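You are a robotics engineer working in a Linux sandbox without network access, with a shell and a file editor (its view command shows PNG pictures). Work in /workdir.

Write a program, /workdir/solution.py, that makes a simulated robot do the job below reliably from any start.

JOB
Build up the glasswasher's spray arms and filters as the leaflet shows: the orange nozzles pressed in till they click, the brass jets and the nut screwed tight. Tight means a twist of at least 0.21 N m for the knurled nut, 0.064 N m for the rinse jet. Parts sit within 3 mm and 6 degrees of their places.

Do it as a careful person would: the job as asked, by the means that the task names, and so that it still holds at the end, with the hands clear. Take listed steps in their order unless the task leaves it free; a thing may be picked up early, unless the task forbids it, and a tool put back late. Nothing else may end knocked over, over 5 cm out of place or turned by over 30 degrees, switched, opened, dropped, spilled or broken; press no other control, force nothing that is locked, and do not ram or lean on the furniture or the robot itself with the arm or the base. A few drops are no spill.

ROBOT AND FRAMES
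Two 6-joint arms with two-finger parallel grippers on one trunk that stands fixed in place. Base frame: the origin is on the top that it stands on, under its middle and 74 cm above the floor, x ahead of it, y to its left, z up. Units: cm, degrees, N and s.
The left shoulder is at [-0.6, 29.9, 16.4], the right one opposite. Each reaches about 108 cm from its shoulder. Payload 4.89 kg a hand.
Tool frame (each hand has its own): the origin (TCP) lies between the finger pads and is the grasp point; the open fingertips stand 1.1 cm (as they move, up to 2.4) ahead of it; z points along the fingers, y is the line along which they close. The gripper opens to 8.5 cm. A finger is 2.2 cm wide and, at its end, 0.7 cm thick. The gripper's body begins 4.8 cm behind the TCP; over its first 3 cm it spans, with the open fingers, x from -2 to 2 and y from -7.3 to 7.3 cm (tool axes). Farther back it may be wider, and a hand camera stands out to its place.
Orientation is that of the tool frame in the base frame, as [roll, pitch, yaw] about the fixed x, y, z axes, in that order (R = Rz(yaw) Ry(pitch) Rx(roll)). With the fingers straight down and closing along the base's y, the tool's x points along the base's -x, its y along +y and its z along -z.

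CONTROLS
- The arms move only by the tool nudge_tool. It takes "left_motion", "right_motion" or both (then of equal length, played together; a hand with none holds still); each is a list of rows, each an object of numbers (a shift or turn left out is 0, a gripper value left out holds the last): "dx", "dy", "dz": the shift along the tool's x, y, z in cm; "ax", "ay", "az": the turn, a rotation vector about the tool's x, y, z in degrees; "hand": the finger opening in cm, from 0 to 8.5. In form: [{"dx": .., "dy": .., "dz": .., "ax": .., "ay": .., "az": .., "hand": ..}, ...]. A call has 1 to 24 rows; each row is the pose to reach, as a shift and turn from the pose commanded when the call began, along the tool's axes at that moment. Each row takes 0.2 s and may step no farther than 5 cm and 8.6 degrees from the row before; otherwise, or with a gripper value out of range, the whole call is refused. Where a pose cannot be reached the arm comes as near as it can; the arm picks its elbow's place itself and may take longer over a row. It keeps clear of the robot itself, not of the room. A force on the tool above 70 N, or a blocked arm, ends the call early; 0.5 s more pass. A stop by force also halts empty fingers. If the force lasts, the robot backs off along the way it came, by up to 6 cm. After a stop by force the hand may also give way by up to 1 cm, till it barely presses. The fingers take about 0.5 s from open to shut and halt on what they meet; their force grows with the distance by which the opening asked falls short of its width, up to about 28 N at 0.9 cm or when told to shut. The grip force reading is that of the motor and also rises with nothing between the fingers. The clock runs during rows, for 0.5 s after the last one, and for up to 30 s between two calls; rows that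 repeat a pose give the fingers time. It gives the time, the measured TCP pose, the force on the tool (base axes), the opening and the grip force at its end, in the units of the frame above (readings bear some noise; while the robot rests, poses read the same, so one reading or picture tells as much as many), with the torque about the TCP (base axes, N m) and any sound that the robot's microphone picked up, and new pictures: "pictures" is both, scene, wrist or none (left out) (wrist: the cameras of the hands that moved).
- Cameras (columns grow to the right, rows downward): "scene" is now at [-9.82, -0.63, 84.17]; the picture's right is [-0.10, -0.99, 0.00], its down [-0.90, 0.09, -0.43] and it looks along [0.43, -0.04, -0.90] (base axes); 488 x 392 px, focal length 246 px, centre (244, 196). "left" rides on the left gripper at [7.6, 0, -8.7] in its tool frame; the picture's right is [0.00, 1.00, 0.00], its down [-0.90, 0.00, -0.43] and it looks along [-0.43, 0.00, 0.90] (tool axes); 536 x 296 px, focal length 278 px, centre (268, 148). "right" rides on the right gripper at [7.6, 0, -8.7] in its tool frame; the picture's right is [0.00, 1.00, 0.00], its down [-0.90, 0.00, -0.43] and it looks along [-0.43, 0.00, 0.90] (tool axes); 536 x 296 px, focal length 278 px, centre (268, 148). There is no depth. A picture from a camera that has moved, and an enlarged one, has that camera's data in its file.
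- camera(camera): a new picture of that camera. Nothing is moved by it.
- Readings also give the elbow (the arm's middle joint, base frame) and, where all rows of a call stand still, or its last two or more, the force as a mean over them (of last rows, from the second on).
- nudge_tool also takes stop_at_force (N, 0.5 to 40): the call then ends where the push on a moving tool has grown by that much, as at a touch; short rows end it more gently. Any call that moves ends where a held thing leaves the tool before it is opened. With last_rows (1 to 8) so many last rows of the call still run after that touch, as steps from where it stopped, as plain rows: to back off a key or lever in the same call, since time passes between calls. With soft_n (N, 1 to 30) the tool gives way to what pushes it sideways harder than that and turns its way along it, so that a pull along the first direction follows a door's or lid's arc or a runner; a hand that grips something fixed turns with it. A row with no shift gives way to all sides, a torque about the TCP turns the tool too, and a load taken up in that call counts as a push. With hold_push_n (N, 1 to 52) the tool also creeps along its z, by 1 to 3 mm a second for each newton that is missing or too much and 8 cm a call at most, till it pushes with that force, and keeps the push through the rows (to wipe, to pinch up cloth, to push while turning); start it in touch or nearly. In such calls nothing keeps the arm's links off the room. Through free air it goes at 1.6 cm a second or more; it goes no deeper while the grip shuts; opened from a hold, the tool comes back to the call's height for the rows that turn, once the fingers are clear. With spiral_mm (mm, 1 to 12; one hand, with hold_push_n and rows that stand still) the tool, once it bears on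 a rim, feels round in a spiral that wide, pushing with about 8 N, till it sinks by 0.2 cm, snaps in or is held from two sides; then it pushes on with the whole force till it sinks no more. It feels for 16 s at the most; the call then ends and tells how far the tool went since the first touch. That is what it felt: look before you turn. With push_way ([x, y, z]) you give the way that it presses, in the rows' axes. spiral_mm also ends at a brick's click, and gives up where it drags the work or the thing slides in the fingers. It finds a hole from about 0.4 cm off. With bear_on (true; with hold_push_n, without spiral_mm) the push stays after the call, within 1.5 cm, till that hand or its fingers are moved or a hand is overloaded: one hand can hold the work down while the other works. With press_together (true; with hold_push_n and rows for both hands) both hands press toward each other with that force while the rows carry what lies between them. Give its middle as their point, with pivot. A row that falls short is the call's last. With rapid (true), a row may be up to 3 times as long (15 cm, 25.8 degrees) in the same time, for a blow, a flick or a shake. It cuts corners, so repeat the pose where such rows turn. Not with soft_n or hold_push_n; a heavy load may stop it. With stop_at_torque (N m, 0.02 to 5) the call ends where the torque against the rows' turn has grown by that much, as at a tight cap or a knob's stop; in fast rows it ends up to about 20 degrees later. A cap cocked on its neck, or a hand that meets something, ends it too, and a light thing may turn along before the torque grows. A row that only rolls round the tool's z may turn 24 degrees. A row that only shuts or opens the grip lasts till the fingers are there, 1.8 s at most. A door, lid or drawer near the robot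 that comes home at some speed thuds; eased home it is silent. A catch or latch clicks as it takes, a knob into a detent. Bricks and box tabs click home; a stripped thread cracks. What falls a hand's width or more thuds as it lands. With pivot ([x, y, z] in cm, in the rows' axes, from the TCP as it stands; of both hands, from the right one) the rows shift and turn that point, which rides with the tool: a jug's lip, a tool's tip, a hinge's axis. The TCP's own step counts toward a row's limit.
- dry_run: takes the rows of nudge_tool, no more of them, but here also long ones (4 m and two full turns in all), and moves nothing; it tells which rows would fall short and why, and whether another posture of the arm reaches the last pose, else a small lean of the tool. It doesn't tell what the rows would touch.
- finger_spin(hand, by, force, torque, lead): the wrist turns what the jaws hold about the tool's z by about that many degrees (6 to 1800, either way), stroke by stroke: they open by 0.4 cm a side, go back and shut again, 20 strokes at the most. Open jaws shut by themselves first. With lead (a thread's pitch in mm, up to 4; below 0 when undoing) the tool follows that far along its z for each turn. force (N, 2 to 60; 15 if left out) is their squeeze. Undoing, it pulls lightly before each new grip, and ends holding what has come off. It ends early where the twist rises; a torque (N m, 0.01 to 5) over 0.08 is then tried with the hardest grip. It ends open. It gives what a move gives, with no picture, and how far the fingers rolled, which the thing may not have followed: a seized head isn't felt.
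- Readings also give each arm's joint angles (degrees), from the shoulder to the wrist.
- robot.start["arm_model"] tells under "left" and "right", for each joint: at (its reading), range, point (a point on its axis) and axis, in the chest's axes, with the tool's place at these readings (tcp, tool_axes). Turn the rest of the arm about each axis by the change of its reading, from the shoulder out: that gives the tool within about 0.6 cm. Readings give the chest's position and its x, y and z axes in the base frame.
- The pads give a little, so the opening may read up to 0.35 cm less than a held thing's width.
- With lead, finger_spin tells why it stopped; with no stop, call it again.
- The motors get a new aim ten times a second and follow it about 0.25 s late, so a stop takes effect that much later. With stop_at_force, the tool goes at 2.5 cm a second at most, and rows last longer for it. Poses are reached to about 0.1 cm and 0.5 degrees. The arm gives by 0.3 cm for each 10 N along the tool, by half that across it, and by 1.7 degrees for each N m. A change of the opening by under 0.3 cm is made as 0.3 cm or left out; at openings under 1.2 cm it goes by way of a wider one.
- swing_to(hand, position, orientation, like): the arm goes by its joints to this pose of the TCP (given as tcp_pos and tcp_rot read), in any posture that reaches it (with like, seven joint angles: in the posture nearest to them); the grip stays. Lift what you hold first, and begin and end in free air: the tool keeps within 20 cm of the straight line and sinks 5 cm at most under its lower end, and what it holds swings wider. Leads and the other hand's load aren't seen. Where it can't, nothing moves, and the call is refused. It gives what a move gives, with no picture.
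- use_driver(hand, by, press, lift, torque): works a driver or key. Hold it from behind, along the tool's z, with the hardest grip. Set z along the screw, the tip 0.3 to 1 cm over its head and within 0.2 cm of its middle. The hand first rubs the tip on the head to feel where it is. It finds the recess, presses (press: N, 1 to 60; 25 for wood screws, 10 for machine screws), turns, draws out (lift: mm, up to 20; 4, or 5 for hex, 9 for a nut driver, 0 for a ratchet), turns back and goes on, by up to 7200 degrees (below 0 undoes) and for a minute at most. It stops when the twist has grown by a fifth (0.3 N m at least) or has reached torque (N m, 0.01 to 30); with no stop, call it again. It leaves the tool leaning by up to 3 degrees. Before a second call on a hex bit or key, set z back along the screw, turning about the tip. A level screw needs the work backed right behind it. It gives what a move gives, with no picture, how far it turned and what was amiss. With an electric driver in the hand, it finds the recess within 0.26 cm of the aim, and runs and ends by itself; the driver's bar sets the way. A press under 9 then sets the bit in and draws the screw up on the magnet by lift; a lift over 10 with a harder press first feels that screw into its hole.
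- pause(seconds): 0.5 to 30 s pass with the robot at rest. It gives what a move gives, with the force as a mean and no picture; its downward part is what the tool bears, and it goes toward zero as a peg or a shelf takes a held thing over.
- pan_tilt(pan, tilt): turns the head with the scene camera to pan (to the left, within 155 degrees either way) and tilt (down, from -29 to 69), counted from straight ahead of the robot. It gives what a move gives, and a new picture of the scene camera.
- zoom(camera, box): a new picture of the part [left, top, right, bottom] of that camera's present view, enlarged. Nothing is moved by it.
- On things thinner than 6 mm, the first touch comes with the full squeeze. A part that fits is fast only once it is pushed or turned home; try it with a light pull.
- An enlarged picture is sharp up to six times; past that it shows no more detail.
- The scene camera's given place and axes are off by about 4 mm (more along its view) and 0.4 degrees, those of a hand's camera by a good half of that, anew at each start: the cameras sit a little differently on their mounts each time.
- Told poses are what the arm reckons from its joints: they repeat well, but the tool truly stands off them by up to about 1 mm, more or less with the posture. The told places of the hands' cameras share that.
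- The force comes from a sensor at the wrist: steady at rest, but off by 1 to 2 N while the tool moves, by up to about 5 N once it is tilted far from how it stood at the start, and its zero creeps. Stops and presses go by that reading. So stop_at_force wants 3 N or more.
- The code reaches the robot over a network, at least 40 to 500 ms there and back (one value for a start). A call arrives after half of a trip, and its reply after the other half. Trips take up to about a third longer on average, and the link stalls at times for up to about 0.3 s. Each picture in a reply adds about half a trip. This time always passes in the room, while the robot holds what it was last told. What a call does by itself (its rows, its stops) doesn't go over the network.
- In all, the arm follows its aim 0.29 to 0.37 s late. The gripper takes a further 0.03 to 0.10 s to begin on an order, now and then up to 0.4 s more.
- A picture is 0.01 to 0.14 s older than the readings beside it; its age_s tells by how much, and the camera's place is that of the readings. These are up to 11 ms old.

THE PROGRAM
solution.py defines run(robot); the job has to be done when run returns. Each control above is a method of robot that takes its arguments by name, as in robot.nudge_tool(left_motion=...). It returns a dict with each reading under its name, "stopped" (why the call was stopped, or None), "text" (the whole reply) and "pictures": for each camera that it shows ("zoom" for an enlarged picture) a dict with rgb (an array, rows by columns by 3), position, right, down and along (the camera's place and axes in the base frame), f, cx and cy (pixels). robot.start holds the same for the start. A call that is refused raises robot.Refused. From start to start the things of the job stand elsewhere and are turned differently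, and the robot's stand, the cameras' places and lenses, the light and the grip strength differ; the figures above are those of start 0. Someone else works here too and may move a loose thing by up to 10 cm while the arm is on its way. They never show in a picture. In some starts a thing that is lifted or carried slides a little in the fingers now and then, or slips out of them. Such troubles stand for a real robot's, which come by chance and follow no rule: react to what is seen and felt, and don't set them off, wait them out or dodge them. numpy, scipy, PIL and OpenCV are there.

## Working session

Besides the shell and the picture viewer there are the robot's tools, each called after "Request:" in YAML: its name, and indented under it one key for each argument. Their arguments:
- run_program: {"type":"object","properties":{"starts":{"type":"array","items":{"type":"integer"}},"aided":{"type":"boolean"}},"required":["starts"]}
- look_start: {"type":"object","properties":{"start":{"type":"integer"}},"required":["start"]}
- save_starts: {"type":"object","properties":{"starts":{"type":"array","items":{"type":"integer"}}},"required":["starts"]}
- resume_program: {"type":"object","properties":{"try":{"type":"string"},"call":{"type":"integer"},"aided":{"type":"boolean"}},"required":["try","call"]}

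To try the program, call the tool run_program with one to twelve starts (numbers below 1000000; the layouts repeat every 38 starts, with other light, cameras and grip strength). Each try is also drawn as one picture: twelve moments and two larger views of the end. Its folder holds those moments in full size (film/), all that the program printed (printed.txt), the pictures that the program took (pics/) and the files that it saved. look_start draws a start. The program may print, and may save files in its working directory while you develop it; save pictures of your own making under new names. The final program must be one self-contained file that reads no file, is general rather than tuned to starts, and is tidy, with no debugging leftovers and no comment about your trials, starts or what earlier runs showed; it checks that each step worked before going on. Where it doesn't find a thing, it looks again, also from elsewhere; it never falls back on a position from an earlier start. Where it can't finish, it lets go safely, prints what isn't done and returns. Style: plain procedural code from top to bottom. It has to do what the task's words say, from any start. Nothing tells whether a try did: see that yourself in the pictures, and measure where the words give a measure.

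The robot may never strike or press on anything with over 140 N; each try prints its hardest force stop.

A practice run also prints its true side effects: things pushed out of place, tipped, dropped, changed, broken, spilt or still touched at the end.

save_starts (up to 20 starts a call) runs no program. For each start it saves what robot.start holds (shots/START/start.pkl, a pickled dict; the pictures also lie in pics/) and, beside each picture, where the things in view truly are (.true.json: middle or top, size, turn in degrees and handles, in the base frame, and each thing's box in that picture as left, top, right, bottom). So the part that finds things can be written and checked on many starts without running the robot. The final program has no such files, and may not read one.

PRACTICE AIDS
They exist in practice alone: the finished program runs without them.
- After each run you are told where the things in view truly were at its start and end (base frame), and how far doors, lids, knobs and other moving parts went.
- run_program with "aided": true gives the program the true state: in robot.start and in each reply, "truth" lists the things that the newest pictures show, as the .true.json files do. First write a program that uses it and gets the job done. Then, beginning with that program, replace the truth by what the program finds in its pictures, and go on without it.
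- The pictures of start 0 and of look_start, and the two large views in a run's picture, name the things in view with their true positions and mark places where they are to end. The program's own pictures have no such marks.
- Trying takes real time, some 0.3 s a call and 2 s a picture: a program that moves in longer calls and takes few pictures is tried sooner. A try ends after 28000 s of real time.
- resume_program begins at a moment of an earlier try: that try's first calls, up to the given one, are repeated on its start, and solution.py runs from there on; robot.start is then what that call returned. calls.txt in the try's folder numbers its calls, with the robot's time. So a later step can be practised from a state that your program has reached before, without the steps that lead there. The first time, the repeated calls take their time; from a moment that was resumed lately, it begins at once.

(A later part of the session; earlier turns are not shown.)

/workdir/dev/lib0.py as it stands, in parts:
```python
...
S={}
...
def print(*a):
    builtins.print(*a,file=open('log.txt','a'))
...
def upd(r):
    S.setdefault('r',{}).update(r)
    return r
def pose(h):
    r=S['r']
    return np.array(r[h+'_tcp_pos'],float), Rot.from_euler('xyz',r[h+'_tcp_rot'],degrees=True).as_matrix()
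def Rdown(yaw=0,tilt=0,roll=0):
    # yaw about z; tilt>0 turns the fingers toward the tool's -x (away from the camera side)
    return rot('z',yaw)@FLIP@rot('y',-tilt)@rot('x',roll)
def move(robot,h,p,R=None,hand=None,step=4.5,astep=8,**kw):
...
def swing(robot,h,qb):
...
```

Request:
run_program:
  starts: [0]
  aided: true

```text
start 0: the program ran to its end; ended at 108 s after 53 calls; force stops 0; side effects: none; picture: runs/012_start0/film.png
truly, at the start (base frame, cm): sump plate middle [30.9, 2.5, 8.9], turned -90.0 degrees; overflow pipe middle [41.7, -17.8, 5.7], turned -95.0 degrees; bearing ring middle [27.7, -29.2, 1.7], turned -12.0 degrees; wash arm middle [27.6, 20.1, 2.4], turned 179.0 degrees; spacer sleeve middle [37.0, -37.4, 1.1], turned -79.0 degrees; rinse arm middle [40.1, 31.5, 2.2], turned 5.0 degrees; thrust washer middle [53.2, -29.4, 0.5], turned 111.0 degrees; knurled nut middle [16.9, -18.7, 2.2], turned 53.0 degrees; wash nozzle middle [19.4, 26.7, 2.0], turned 1.0 degrees; spray arm leaflet middle [56.4, 1.0, 13.3], turned -90.0 degrees; blue parts board middle [30.5, 1.0, 1.4], turned -90.0 degrees
truly, at the end (base frame, cm): sump plate middle [30.9, 2.5, 8.9], turned -90.0 degrees; filter cup middle [19.6, -36.6, 2.6], turned 87.0 degrees; fine sieve middle [26.0, -40.0, 2.1], turned 5.0 degrees; overflow pipe middle [41.7, -17.8, 5.7], turned -95.0 degrees; bearing ring middle [27.7, -29.2, 1.7], turned -12.0 degrees; wash arm middle [27.6, 20.1, 2.4], turned 179.0 degrees; spacer sleeve middle [37.0, -37.4, 1.1], turned -79.0 degrees; rinse arm middle [40.1, 31.5, 2.2], turned 5.0 degrees; thrust washer middle [53.2, -29.4, 0.5], turned 111.0 degrees; knurled nut middle [16.9, -18.7, 2.2], turned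 53.0 degrees; rinse jet middle [25.2, -14.1, 2.2], turned 141.0 degrees; blue parts board middle [30.5, 1.0, 1.4], turned -90.0 degrees; spray arm leaflet middle [56.4, 1.0, 13.3], turned -90.0 degrees
```

```bash
cd /workdir; sed 's/None.*//' runs/012_start0/log.txt | cut -c1-110
```

```text
move left [50.  0. 42.] err [-0.04 -0.01 -0.02] [-0.1 -0.3  0.1] 
swing left 
move right [ 40. -28.  30.] err [-0.12 -0.04  0.05] [-0.2 -0.2 -0. ] 
0.15 2
   [0.02 0.08 0.06] [0. 0. 0.]  pause [0.04 0.08 0.06] [0. 0. 0.]
   [ 0.02 -0.06  0.08] [ 0.1  0.2 -0.1]  pause [ 0.02 -0.07  0.08] [ 0.1  0.2 -0.1]
   [-0.02  0.07 -0.04] [ 0.1  0.2 -0.1]  pause [-0.02  0.07 -0.03] [ 0.1  0.2 -0.1]
   [ 0.1  -0.02  0.  ] [-0.1 -0.   0.3]  pause [0.1 0.  0. ] [-0.1 -0.   0.3]
   [0.04 0.   0.02] [ 0.4 -0.1 -0.2]  pause [0.04 0.   0.02] [ 0.4 -0.1 -0.2]
0.3 1
   [-0.09  0.04 -0.06] [-0.2 -0.3 -0. ]  pause [-0.07  0.02 -0.06] [-0.1 -0.3  0.1]
   [ 0.02  0.02 -0.07] [-0.2  0.5 -0.2]  pause [ 0.02  0.02 -0.06] [-0.2  0.4 -0.2]
   [0.06 0.04 0.03] [ 0.2 -0.2  0.3]  pause [0.05 0.04 0.04] [ 0.3 -0.2  0.3]
   [-0.1  -0.12  0.09] [-0.1  0.3 -0.2]  pause [-0.11 -0.11  0.07] [-0.2  0.2 -0.1]
   [-0.05 -0.03 -0.02] [ 0.2 -0.4 -0.1]  pause [-0.04 -0.05  0.  ] [ 0.2 -0.4 -0.1]
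0.3 3
   [0.01 0.05 0.01] [-0.1 -0.1 -0. ]  pause [0.02 0.05 0.01] [-0.1 -0.1 -0. ]
   [ 0.02  0.01 -0.03] [-0.2  0.1 -0.2]  pause [ 0.02  0.01 -0.03] [-0.2  0.1 -0.2]
   [ 0.06  0.06 -0.03] [-0.2  0.1  0.3]  pause [ 0.06  0.06 -0.02] [-0.2  0.1  0.3]
   [-0.11  0.   -0.16] [0.5 0.1 0. ]  pause [-0.11  0.   -0.16] [0.5 0.1 0. ]
   [0.03 0.02 0.  ] [ 0.   0.1 -0. ]  pause [0.03 0.02 0.  ] [ 0.   0.1 -0. ]
0.6 3
   [ 0.    0.03 -0.08] [-0.4  0.2  0.1]  pause [ 0.01  0.03 -0.08] [-0.4  0.1  0.1]
   [-0.05  0.02  0.06] [ 0.1 -0.1 -0.1]  pause [-0.05  0.02  0.06] [ 0.1 -0.1 -0.1]
   [ 0.05 -0.06 -0.01] [ 0.1 -0.1 -0.1]  pause [ 0.05 -0.06 -0.01] [ 0.1 -0.1 -0.1]
   [-0.01  0.   -0.03] [-0. -0.  0.]  pause [-0.01  0.   -0.03] [0.  0.  0.1]
   [-0.02  0.03  0.04] [0.  0.  0.1]  pause [-0.02  0.03  0.04] [0.  0.  0.1]
1.5 3
   [ 0.09  0.04 -0.02] [ 0.2  0.1 -0.2]  pause [ 0.09  0.04 -0.01] [ 0.2  0.1 -0.1]
   [-0.02 -0.01 -0.04] [-0.4 -0.1 -0.3]  pause [-0.01 -0.01 -0.03] [-0.4 -0.1 -0.3]
   [ 0.02  0.02 -0.04] [ 0.1 -0.2  0.3]  pause [ 0.03  0.02 -0.04] [ 0.1 -0.2  0.3]
   [-0.14  0.02 -0.07] [0.1 0.2 0.1]  pause [-0.14  0.03 -0.07] [-0.   0.3  0.1]
   [0.06 0.02 0.09] [-0.  -0.3 -0.4]  pause [0.06 0.02 0.09] [-0.  -0.3 -0.4]
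```

```bash
cd /workdir && ls -la . dev runs | head -100 && cat dev/lib0.py
```

```text
.:
total 44
drwxr-xr-x  8 agent agent 4096 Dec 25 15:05 .
drwxr-xr-x 22 root  root  4096 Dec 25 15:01 ..
drwxr-xr-x  2 agent agent 4096 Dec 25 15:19 dev
drwxr-xr-x  2 agent agent 4096 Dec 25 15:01 pics
drwxr-xr-x 31 agent agent 4096 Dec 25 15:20 runs
drwxr-xr-x 22 agent agent 4096 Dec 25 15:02 shots
-rw-r--r--  1 agent agent 5111 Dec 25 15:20 solution.py
drwxr-xr-x  3 agent agent 4096 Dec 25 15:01 start0
drwxr-xr-x  2 agent agent 4096 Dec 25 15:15 tmp

dev:
total 44
drwxr-xr-x 2 agent agent 4096 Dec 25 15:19 .
drwxr-xr-x 8 agent agent 4096 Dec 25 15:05 ..
-rw-r--r-- 1 agent agent 3989 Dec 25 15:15 lib0.py
-rw-r--r-- 1 agent agent  769 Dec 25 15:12 meas.py
-rw-r--r-- 1 agent agent  901 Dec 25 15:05 mont.py
-rw-r--r-- 1 agent agent 1195 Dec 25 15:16 ortho.py
-rw-r--r-- 1 agent agent  664 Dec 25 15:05 t1.py
-rw-r--r-- 1 agent agent 1892 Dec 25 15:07 t2.py
-rw-r--r-- 1 agent agent  871 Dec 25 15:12 t3.py
-rw-r--r-- 1 agent agent  955 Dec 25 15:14 t4.py
-rw-r--r-- 1 agent agent 1122 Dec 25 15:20 t5.py

runs:
total 124
drwxr-xr-x 31 agent agent 4096 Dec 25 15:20 .
drwxr-xr-x  8 agent agent 4096 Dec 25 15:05 ..
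drwxr-xr-x  4 agent agent 4096 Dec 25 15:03 002_start0
drwxr-xr-x  4 agent agent 4096 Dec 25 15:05 003_start0
drwxr-xr-x  4 agent agent 4096 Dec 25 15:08 004_start0
drwxr-xr-x  4 agent agent 4096 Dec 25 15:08 005_start0
drwxr-xr-x  4 agent agent 4096 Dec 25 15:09 006_start0
drwxr-xr-x  4 agent agent 4096 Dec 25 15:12 007_start0
drwxr-xr-x  4 agent agent 4096 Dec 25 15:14 008_start0
drwxr-xr-x  4 agent agent 4096 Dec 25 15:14 009_start0
drwxr-xr-x  4 agent agent 4096 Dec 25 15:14 009_start1
drwxr-xr-x  4 agent agent 4096 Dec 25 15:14 009_start2
drwxr-xr-x  4 agent agent 4096 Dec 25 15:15 009_start3
drwxr-xr-x  4 agent agent 4096 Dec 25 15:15 009_start4
drwxr-xr-x  4 agent agent 4096 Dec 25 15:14 009_start5
drwxr-xr-x  4 agent agent 4096 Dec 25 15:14 009_start6
drwxr-xr-x  4 agent agent 4096 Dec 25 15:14 009_start7
drwxr-xr-x  4 agent agent 4096 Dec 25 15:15 009_start8
drwxr-xr-x  4 agent agent 4096 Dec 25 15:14 009_start9
drwxr-xr-x  4 agent agent 4096 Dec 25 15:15 010_start10
drwxr-xr-x  4 agent agent 4096 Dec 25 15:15 010_start11
drwxr-xr-x  4 agent agent 4096 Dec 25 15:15 010_start12
drwxr-xr-x  4 agent agent 4096 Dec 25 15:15 010_start13
drwxr-xr-x  4 agent agent 4096 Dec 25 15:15 010_start14
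drwxr-xr-x  4 agent agent 4096 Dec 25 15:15 010_start15
drwxr-xr-x  4 agent agent 4096 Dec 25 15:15 010_start16
drwxr-xr-x  4 agent agent 4096 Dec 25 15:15 010_start17
drwxr-xr-x  4 agent agent 4096 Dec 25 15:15 010_start18
drwxr-xr-x  4 agent agent 4096 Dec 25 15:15 010_start19
drwxr-xr-x  4 agent agent 4096 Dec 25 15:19 011_start0
drwxr-xr-x  4 agent agent 4096 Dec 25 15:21 012_start0
import numpy as np, pickle
from scipy.spatial.transform import Rotation as Rot
S={}
import builtins
def print(*a):
    builtins.print(*a,file=open('log.txt','a'))
SIDE={'left':-1,'right':1}
FLIP=np.diag([-1.,1,-1])
def rot(ax,a): return Rot.from_euler(ax,a,degrees=True).as_matrix()
def fk(h,q):
    s=SIDE[h]; A=rot('z',s*q[0]); b=np.array([6,-42.*s,16.4])
    el=b+A@(rot('y',q[1])@[0,0,42.5]); w1=el+A@(rot('y',q[1]+q[2])@[0,0,39.2])
    B=A@rot('y',q[1]+q[2]-q[3]); w=w1+B@[10,13.4*s,0]
    R=B@rot('x',-s*(q[4]-90))@FLIP@rot('z',s*q[5])
    return w+24.2*R[:,2],R
def ik(h,p,R):
    s=SIDE[h]; w=np.array(p)-24.2*R[:,2]-[6,-42.*s,16.4]
    r=np.hypot(w[0],w[1])
    if r<13.5: return None
    a=np.degrees(np.arctan2(w[1],w[0])-s*np.arcsin(13.4/r)); A=rot('z',a)
    phi,be,ga=Rot.from_matrix(A.T@R@FLIP).as_euler('YXZ',degrees=True)
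    v=A.T@w-rot('y',phi)@[10,0,0]
    c=(v[0]**2+v[2]**2-42.5**2-39.2**2)/(2*42.5*39.2)
    if abs(c)>1: return None
    q3=np.arccos(c); q2=np.degrees(np.arctan2(v[0],v[2])-np.arctan2(39.2*np.sin(q3),42.5+39.2*c)); q3=np.degrees(q3)
    return np.array([s*a,q2,q3,q2+q3-phi,90-s*be,-s*ga])
def upd(r):
    S.setdefault('r',{}).update(r)
    return r
def pose(h):
    r=S['r']
    return np.array(r[h+'_tcp_pos'],float), Rot.from_euler('xyz',r[h+'_tcp_rot'],degrees=True).as_matrix()
def Rdown(yaw=0,tilt=0,roll=0):
    # yaw about z; tilt>0 turns the fingers toward the tool's -x (away from the camera side)
    return rot('z',yaw)@FLIP@rot('y',-tilt)@rot('x',roll)
def move(robot,h,p,R=None,hand=None,step=4.5,astep=8,**kw):
    p0,R0=pose(h)
    if R is None: R=R0
    p=np.array(p,float)
    qa=ik(h,p0,R0); qb=ik(h,p,R)
    if qb is None or abs(qb[5])>174: print('NO IK',p,qb); return
    n=1
    while True:
        P=[(p0+(p-p0)*t,fk(h,qa+(qb-qa)*t)[1]) for t in np.linspace(0,1,n+1)]
        if max(np.linalg.norm(p-p0)/n/step,max(Rot.from_matrix(a[1].T@b[1]).magnitude()*57.3/astep for a,b in zip(P,P[1:])))<=1: break
        n+=1
    P=P[1:]
    while P:
        p0,R0=pose(h); rows=[]
        for a,B in P[:20]:
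            a=R0.T@(a-p0); b=Rot.from_matrix(R0.T@B).as_rotvec(degrees=True)
            row=dict(dx=a[0],dy=a[1],dz=a[2],ax=b[0],ay=b[1],az=b[2])
            row={k:float(v) for k,v in row.items()}
            if hand is not None: row['hand']=hand
            rows.append(row)
        P=P[20:]
        r=upd(robot.nudge_tool(**{h+'_motion':rows},**kw))
        if r['stopped']: break
    p1,R1=pose(h)
    print('move',h,np.round(p,2),'err',np.round(p1-p,2),np.round(Rot.from_matrix(R1@R.T).as_rotvec(degrees=True),2),r['stopped'],r[h+'_joint angles'],np.round(qb,1),'t',r['clock'])
    return r
def zoom_at(robot,h,X,k=3):
    p,R=pose(h)
    c=p+R@np.array([7.6,0,-8.7]); 
    al=R@np.array([-.43,0,.9028]);dn=R@np.array([-.9028,0,-.43]);rt=R@np.array([0,1.,0])
    v=np.array(X)-c
    u=268+277.5*(v@rt)/(v@al); w=148+277.5*(v@dn)/(v@al)
    a,b=268/k,148/k
    u=min(max(u,a),536-a);w=min(max(w,b),296-b)
    return upd(robot.zoom(camera=h,box=[float(u-a),float(w-b),float(u+a),float(w+b)]))
def show_truth(r):
    for t in r.get('truth',[]): print('   T',t['name'],t['centre'],t['size'],t['yaw'],t['tilt'],{k:v for k,v in t.items() if k not in('name','centre','size','yaw','tilt','box','foot_top_z')})
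def swing(robot,h,qb):
    qa=np.delete(S['r'][h+'_joint angles'],2); n=1
    while True:
        P=[fk(h,qa+(qb-qa)*t) for t in np.linspace(0,1,n+1)]
        if max(max(np.linalg.norm(a[0]-b[0])/4.5,Rot.from_matrix(a[1].T@b[1]).magnitude()*57.3/8) for a,b in zip(P,P[1:]))<=1: break
        n+=1
    P=P[1:]
    while P:
        p0,R0=pose(h); rows=[]
        for a,B in P[:20]:
            a=R0.T@(a-p0); b=Rot.from_matrix(R0.T@B).as_rotvec(degrees=True)
            rows.append({k:float(v) for k,v in zip(('dx','dy','dz','ax','ay','az'),[*a,*b])})
        P=P[20:]
        r=upd(robot.nudge_tool(**{h+'_motion':rows}))
        if r['stopped']: break
    print('swing',h,r['stopped'],r[h+'_joint angles'],r['clock'])
```

```bash
cd /workdir && cat dev/t5.py && cat dev/meas.py dev/ortho.py dev/mont.py
```

```text
def mv2(robot,h,p,R,last,rep):
    p0,R0=pose(h); d=R0.T@(p-p0); w=Rot.from_matrix(R0.T@R).as_rotvec(degrees=True)
    n=int(np.ceil(max(np.linalg.norm(d)/4,np.linalg.norm(w)/7,1)))
    rows=[[*(d*i/n),*(w*i/n)] for i in range(1,n+1)]
    up=R0.T@np.array([0,0,1.])
    rows[-1]=[*(d+up*last),*w]; rows+=[[*d,*w]]*rep
    upd(robot.nudge_tool(**{h+'_motion':[{k:float(v) for k,v in zip(('dx','dy','dz','ax','ay','az'),r)} for r in rows]}))
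def run(robot):
    upd(robot.start); h='right'
    move(robot,'left',[50,0,42],Rdown(0)); swing(robot,'left',np.array([40,-35,70,35,90,40.]))
    move(robot,h,[40,-28,30],Rdown(0))
    def err(p,R):
        p1,R1=pose(h); return np.round(p1-p,2),np.round(Rot.from_matrix(R1@R.T).as_rotvec(degrees=True),1)
    for last,rep in ((.15,2),(.3,1),(.3,3),(.6,3),(1.5,3)):
      print(last,rep)
      for p,R in (([31,-8,22],Rdown(0)),([31,3,24],Rdown(90,-25)),([31,3.2,23],Rdown(90,-25)),([38,-25,10],Rdown(45)),([38.05,-25,10],Rdown(45))):
        p=np.array(p,float)
        mv2(robot,h,p,R,last,rep); e=err(p,R)
        upd(robot.pause(seconds=.5)); print('  ',*e,' pause',*err(p,R))
import json,glob,numpy as np
from PIL import Image
def load(run,n,cam=None):
    f=[f for f in sorted(glob.glob('/workdir/runs/%s/pics/%03d_*.png'%(run,n))) if cam is None or cam in f][0]
    d=json.load(open(f[:-4]+'.json')); d['rgb']=np.array(Image.open(f).convert('RGB'))
    for k in ('position','right','down','along'): d[k]=np.array(d[k],float)
    return d
def ray(p,u,v): return p['along']+p['right']*(u-p['cx'])/p['f']+p['down']*(v-p['cy'])/p['f']
def bp(p,u,v,z,ax=2):
    r=ray(p,u,v); return np.round(p['position']+r*(z-p['position'][ax])/r[ax],2)
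def tri(*obs):
    A=np.zeros((3,3));b=np.zeros(3)
    for p,u,v in obs:
        r=ray(p,u,v);r/=np.linalg.norm(r);M=np.eye(3)-np.outer(r,r);A+=M;b+=M@p['position']
    return np.round(np.linalg.solve(A,b),2)
import sys,cv2
exec(open('/workdir/dev/meas.py').read())
def loadf(f):
    d=json.load(open(f[:-4]+'.json')); d['rgb']=np.array(Image.open(f).convert('RGB'))
    for k in ('position','right','down','along'): d[k]=np.array(d[k],float)
    return d
def rundir(s): return (glob.glob('/workdir/runs/009_start%d'%s)+glob.glob('/workdir/runs/010_start%d'%s))[0]
def tiles(s): return [loadf(f) for f in sorted(glob.glob(rundir(s)+'/pics/*zoom.png'))][:9]
def ortho(P,x0=4,x1=60,y0=-48,y1=42,k=9,z=1.2):
    Y,X=np.meshgrid(np.arange(y1,y0,-1/k),np.arange(x1,x0,-1/k))
    W=np.stack([X,Y,X*0+z],-1); out=np.zeros(X.shape+(3,),np.uint8); best=np.zeros(X.shape)
    for p in P:
        v=W-p['position']; d=v@p['along']; u=p['cx']+p['f']*(v@p['right'])/d-.5; w=p['cy']+p['f']*(v@p['down'])/d-.5
        h,ww=p['rgb'].shape[:2]; m=np.minimum(np.minimum(u,ww-1-u),np.minimum(w,h-1-w))
        im=cv2.remap(p['rgb'],u.astype('f4'),w.astype('f4'),cv2.INTER_LINEAR); s=m>best; out[s]=im[s]; best[s]=m[s]
    return out
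if __name__=='__main__':
    ims=[ortho(tiles(int(s))) for s in sys.argv[1:]]
    Image.fromarray(np.vstack([np.hstack(ims[i:i+2]) for i in range(0,len(ims),2)])).save('/workdir/tmp/m.png')
import sys,glob
from PIL import Image, ImageDraw
def mont(files,out,cols=3,scale=1):
    ims=[Image.open(f).convert('RGB') for f in files]
    w=max(i.size[0] for i in ims);h=max(i.size[1] for i in ims)
    rows=(len(ims)+cols-1)//cols
    W=Image.new('RGB',(w*min(cols,len(ims)),h*rows))
    for k,(i,f) in enumerate(zip(ims,files)):
        ImageDraw.Draw(i).text((3,3),f.split('/')[-1][:-4],fill=(255,255,0))
        W.paste(i,((k%cols)*w,(k//cols)*h))
    if scale!=1: W=W.resize((int(W.size[0]*scale),int(W.size[1]*scale)),Image.LANCZOS)
    W.save(out)
if __name__=='__main__':
    d=sys.argv[1]; a=int(sys.argv[2]); b=int(sys.argv[3]); cols=int(sys.argv[4]) if len(sys.argv)>4 else 3
    sc=float(sys.argv[5]) if len(sys.argv)>5 else 1
    fs=[f for f in sorted(glob.glob(d+'/pics/*.png')) if a<=int(f.split('/')[-1].split('_')[0])<=b]
    print(len(fs)); mont(fs,'/workdir/tmp/m.png',cols,sc)
```

View /workdir/start0/pics/000_scene.png

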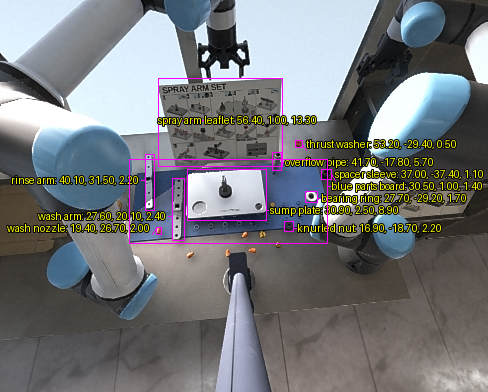

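```bash
cd /workdir && ls runs/003_start0/pics runs/006_start0/pics runs/007_start0/pics | grep png | tr '\n' ' '; python3 dev/ortho.py 0 1 7 11
```

```text
000_left.png 000_right.png 000_scene.png 002_left.png 003_right.png 005_right.png 006_right.png 007_right.png 010_right.png 010_scene.png 000_left.png 000_right.png 000_scene.png 006_zoom.png 008_zoom.png 011_zoom.png 014_zoom.png 016_zoom.png 020_zoom.png 022_zoom.png 025_zoom.png 027_zoom.png 030_zoom.png 033_zoom.png 034_zoom.png 036_zoom.png 039_zoom.png 041_zoom.png 042_zoom.png 043_zoom.png 045_zoom.png 046_zoom.png 049_zoom.png 050_right.png 051_right.png 054_right.png 055_zoom.png 058_zoom.png 060_zoom.png 000_left.png 000_right.png 000_scene.png 005_right.png 006_right.png 
```

View /workdir/tmp/m.png

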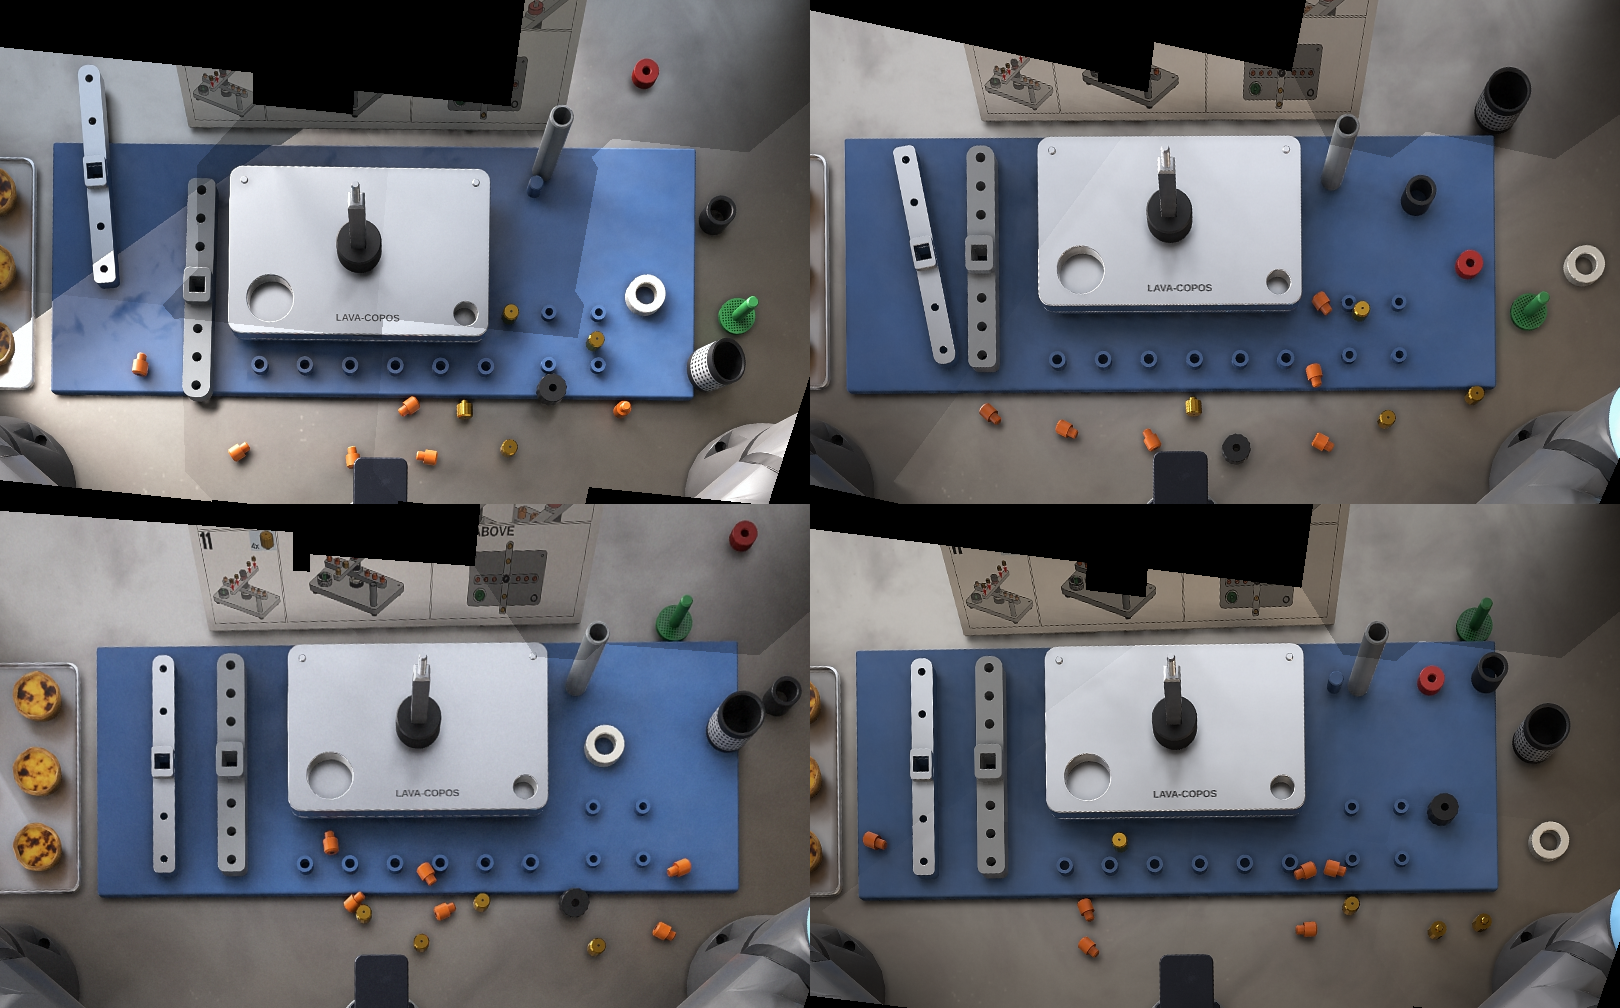

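```bash
cd /workdir && cat > dev/t6.py <<'E'
C={}
def rows_to(h,poses,hand=None):
    p0,R0=C[h]; rows=[]
    for p,R in poses:
        a=R0.T@(p-p0); b=Rot.from_matrix(R0.T@R).as_rotvec(degrees=True)
        rows.append({k:float(v) for k,v in zip(('dx','dy','dz','ax','ay','az'),[*a,*b])})
    C[h]=poses[-1]
    return rows
def mv3(robot,h,p,R,last,rep):
    p0,R0=C[h]; pe=p+[0,0,last]; w=Rot.from_matrix(R0.T@R).as_rotvec(degrees=True)
    n=int(np.ceil(max(np.linalg.norm(pe-p0)/4,np.linalg.norm(w)/7,1)))
    P=[(p0+(pe-p0)*i/n,R0@Rot.from_rotvec(w*i/n,degrees=True).as_matrix()) for i in range(1,n+1)]+[(p,R)]*rep
    upd(robot.nudge_tool(**{h+'_motion':rows_to(h,P)}))
def run(robot):
    upd(robot.start); h='right'
    C[h]=pose(h)
    move(robot,'left',[50,0,42],Rdown(0)); swing(robot,'left',np.array([40,-35,70,35,90,40.]))
    mv3(robot,h,np.array([40,-28,30.]),Rdown(0),0,1)
    def err(p,R):
        p1,R1=pose(h); return np.round(p1-p,2),np.round(Rot.from_matrix(R1@R.T).as_rotvec(degrees=True),1)
    for last,rep in ((0,1),(.3,1),(.3,3),(.6,3)):
      print(last,rep)
      for p,R in (([31,-8,22],Rdown(0)),([31,3,24],Rdown(90,-25)),([31,3.2,23],Rdown(90,-25)),([38,-25,10],Rdown(45)),([38.05,-25,10],Rdown(45))):
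        p=np.array(p,float)
        mv3(robot,h,p,R,last,rep); e=err(p,R)
        upd(robot.pause(seconds=.5)); print('  ',*e,' pause',*err(p,R))
    print(S['r']['text'])
E
cat dev/lib0.py dev/t6.py > solution.py
```

```text
(no output)
```

Request:
run_program:
  starts: [0]
  aided: true

```text
start 0: the program ran to its end; ended at 87 s after 43 calls; force stops 0; side effects: none; picture: runs/013_start0/film.png
truly, at the start (base frame, cm): sump plate middle [30.9, 2.5, 8.9], turned -90.0 degrees; overflow pipe middle [41.7, -17.8, 5.7], turned -95.0 degrees; bearing ring middle [27.7, -29.2, 1.7], turned -12.0 degrees; wash arm middle [27.6, 20.1, 2.4], turned 179.0 degrees; spacer sleeve middle [37.0, -37.4, 1.1], turned -79.0 degrees; rinse arm middle [40.1, 31.5, 2.2], turned 5.0 degrees; thrust washer middle [53.2, -29.4, 0.5], turned 111.0 degrees; knurled nut middle [16.9, -18.7, 2.2], turned 53.0 degrees; wash nozzle middle [19.4, 26.7, 2.0], turned 1.0 degrees; spray arm leaflet middle [56.4, 1.0, 13.3], turned -90.0 degrees; blue parts board middle [30.5, 1.0, 1.4], turned -90.0 degrees
truly, at the end (base frame, cm): sump plate middle [30.9, 2.5, 8.9], turned -90.0 degrees; filter cup middle [19.6, -36.6, 2.6], turned 87.0 degrees; fine sieve middle [26.0, -40.0, 2.1], turned 5.0 degrees; overflow pipe middle [41.7, -17.8, 5.7], turned -95.0 degrees; bearing ring middle [27.7, -29.2, 1.7], turned -12.0 degrees; wash arm middle [27.6, 20.1, 2.4], turned 179.0 degrees; spacer sleeve middle [37.0, -37.4, 1.1], turned -79.0 degrees; rinse arm middle [40.1, 31.5, 2.2], turned 5.0 degrees; thrust washer middle [53.2, -29.4, 0.5], turned 111.0 degrees; knurled nut middle [16.9, -18.7, 2.2], turned 53.0 degrees; rinse jet middle [25.2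, -14.1, 2.2], turned 141.0 degrees; blue parts board middle [30.5, 1.0, 1.4], turned -90.0 degrees; spray arm leaflet middle [56.4, 1.0, 13.3], turned -90.0 degrees
```

```bash
cd /workdir && cat runs/013_start0/log.txt; head -c 1500 runs/013_start0/calls.txt
```

```text
move left [50.  0. 42.] err [-0.04 -0.01 -0.02] [-0.1 -0.3  0.1] None [31.0, 15.0, 0.0, 62.2, 77.5, 90.1, 31.1] [30.9 15.2 61.9 77.1 90.  30.9] t 1.4
swing left None [38.9, -34.8, 0.0, 69.4, 34.4, 89.9, 38.9] 5.4
0 1
   [-0.09 -0.03  0.04] [-0.1  0.  -0. ]  pause [-0.06 -0.04  0.06] [ 0. -0. -0.]
   [-0.08  0.01  0.  ] [ 0.2  0.1 -0. ]  pause [-0.08  0.    0.  ] [ 0.2  0.1 -0. ]
   [-0.04  0.    0.02] [ 0.2  0.1 -0. ]  pause [-0.03  0.    0.03] [ 0.2  0.1 -0. ]
   [-0.06 -0.03 -0.02] [ 0.1 -0.1  0. ]  pause [-0.05 -0.01 -0.02] [ 0.1 -0.2  0.1]
   [-0.1  -0.01 -0.02] [ 0.1 -0.2  0.1]  pause [-0.1  -0.01 -0.02] [ 0.1 -0.2  0.1]
0.3 1
   [-0.06 -0.01  0.04] [-0.  -0.1 -0.1]  pause [-0.05 -0.02  0.04] [ 0.1 -0.1 -0.1]
   [-0.04  0.   -0.01] [ 0.   0.2 -0.1]  pause [-0.03 -0.01  0.  ] [ 0.   0.2 -0.2]
   [ 0.01  0.04 -0.01] [ 0.   0.2 -0.2]  pause [0.01 0.04 0.  ] [ 0.   0.2 -0.2]
   [-0.01 -0.01  0.05] [0.1 0.  0.1]  pause [0.   0.01 0.05] [0.  0.  0.1]
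   [-0.03  0.01  0.02] [-0.   0.1  0.1]  pause [-0.03  0.01  0.02] [-0.  -0.   0.1]
0.3 3
   [-0.09  0.    0.03] [-0.1  0.  -0.2]  pause [-0.09  0.    0.03] [-0.1  0.  -0.2]
   [-0.01 -0.04  0.03] [ 0.1  0.1 -0. ]  pause [-0.01 -0.04  0.03] [ 0.1  0.1 -0. ]
   [-0.06  0.    0.01] [ 0.1  0.1 -0. ]  pause [-0.06  0.    0.02] [ 0.1  0.1 -0. ]
   [-0.06 -0.02  0.04] [0.1 0.1 0. ]  pause [-0.06 -0.01  0.05] [0.1 0.1 0. ]
   [ 0.   -0.04  0.03] [0.1 0.1 0. ]  pause [ 0.   -0.04  0.03] [0.1 0.1 0. ]
0.6 3
   [-0.03 -0.02  0.03] [ 0.1  0.1 -0. ]  pause [-0.03 -0.02  0.03] [0.1 0.  0. ]
   [-0.01  0.03  0.01] [-0.2  0.  -0.1]  pause [-0.01  0.03  0.01] [-0.2  0.  -0.1]
   [-0.07  0.05  0.  ] [-0.2  0.  -0.1]  pause [-0.07  0.05  0.  ] [-0.2  0.  -0.1]
   [-0.03 -0.01  0.01] [-0. -0.  0.]  pause [-0.03  0.    0.01] [-0. -0.  0.]
   [-0.04  0.01  0.05] [-0.1  0.1  0. ]  pause [-0.03  0.    0.05] [-0. -0.  0.]
clock: 86.6
left_tcp_pos: [3.71, 26.55, 59.28]
left_tcp_rot: [179.9, -0.3, 180.0]
left_wrist_force: [0.1, -0.1, 0.2]
left_mean force: [0.23, -0.03, 0.19]
left_wrist_torque: [0.02, 0.02, 0.0]
left_gripper_width: 8.52
left_gripper_force: 0.0
left_joint angles: [38.8, -34.8, 0.0, 69.4, 34.3, 89.8, 38.8]
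left_elbow: [-13.3, 56.6, 51.3]
right_tcp_pos: [38.02, -25.0, 10.05]
right_tcp_rot: [-180.0, 0.0, -135.0]
right_wrist_force: [0.0, 0.3, 0.0]
right_mean force: [0.05, 0.3, 0.03]
right_wrist_torque: [-0.05, -0.01, -0.01]
right_gripper_width: 8.52
right_gripper_force: 0.0
right_joint angles: [6.3, -9.9, 0.0, 137.6, 127.7, 90.0, -38.7]
right_elbow: [-1.31, -42.09, 58.3]
chest position: [0.02, -0.0, 16.4]
chest axes: [[1.0, 0.0, 0.0], [0.0, 1.0, 0.0], [0.0, 0.0, 1.0]]
head pan, tilt: [-5.8, 64.2]
1 1.4 s nudge_tool
2 5.4 s nudge_tool
3 7.9 s nudge_tool
4 10.3 s nudge_tool
5 11.8 s pause
6 15.7 s nudge_tool
7 17.1 s pause
8 18.4 s nudge_tool
9 19.7 s pause
10 22.5 s nudge_tool
11 23.9 s pause
12 25.2 s nudge_tool
13 26.5 s pause
14 29.1 s nudge_tool
15 30.5 s pause
16 34.4 s nudge_tool
17 35.8 s pause
18 37.1 s nudge_tool
19 38.5 s pause
20 41.3 s nudge_tool
21 42.6 s pause
22 44.0 s nudge_tool
23 45.3 s pause
24 48.2 s nudge_tool
25 49.5 s pause
26 53.9 s nudge_tool
27 55.2 s pause
28 57.0 s nudge_tool
29 58.4 s pause
30 61.5 s nudge_tool
31 62.9 s pause
32 64.7 s nudge_tool
33 66.0 s pause
34 69.0 s nudge_tool
35 70.3 s pause
36 74.7 s nudge_tool
37 76.0 s pause
38 77.7 s nudge_tool
39 79.1 s pause
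40 82.2 s nudge_tool
41 83.5 s pause
42 85.3 s nudge_tool
43 86.6 s pause
```

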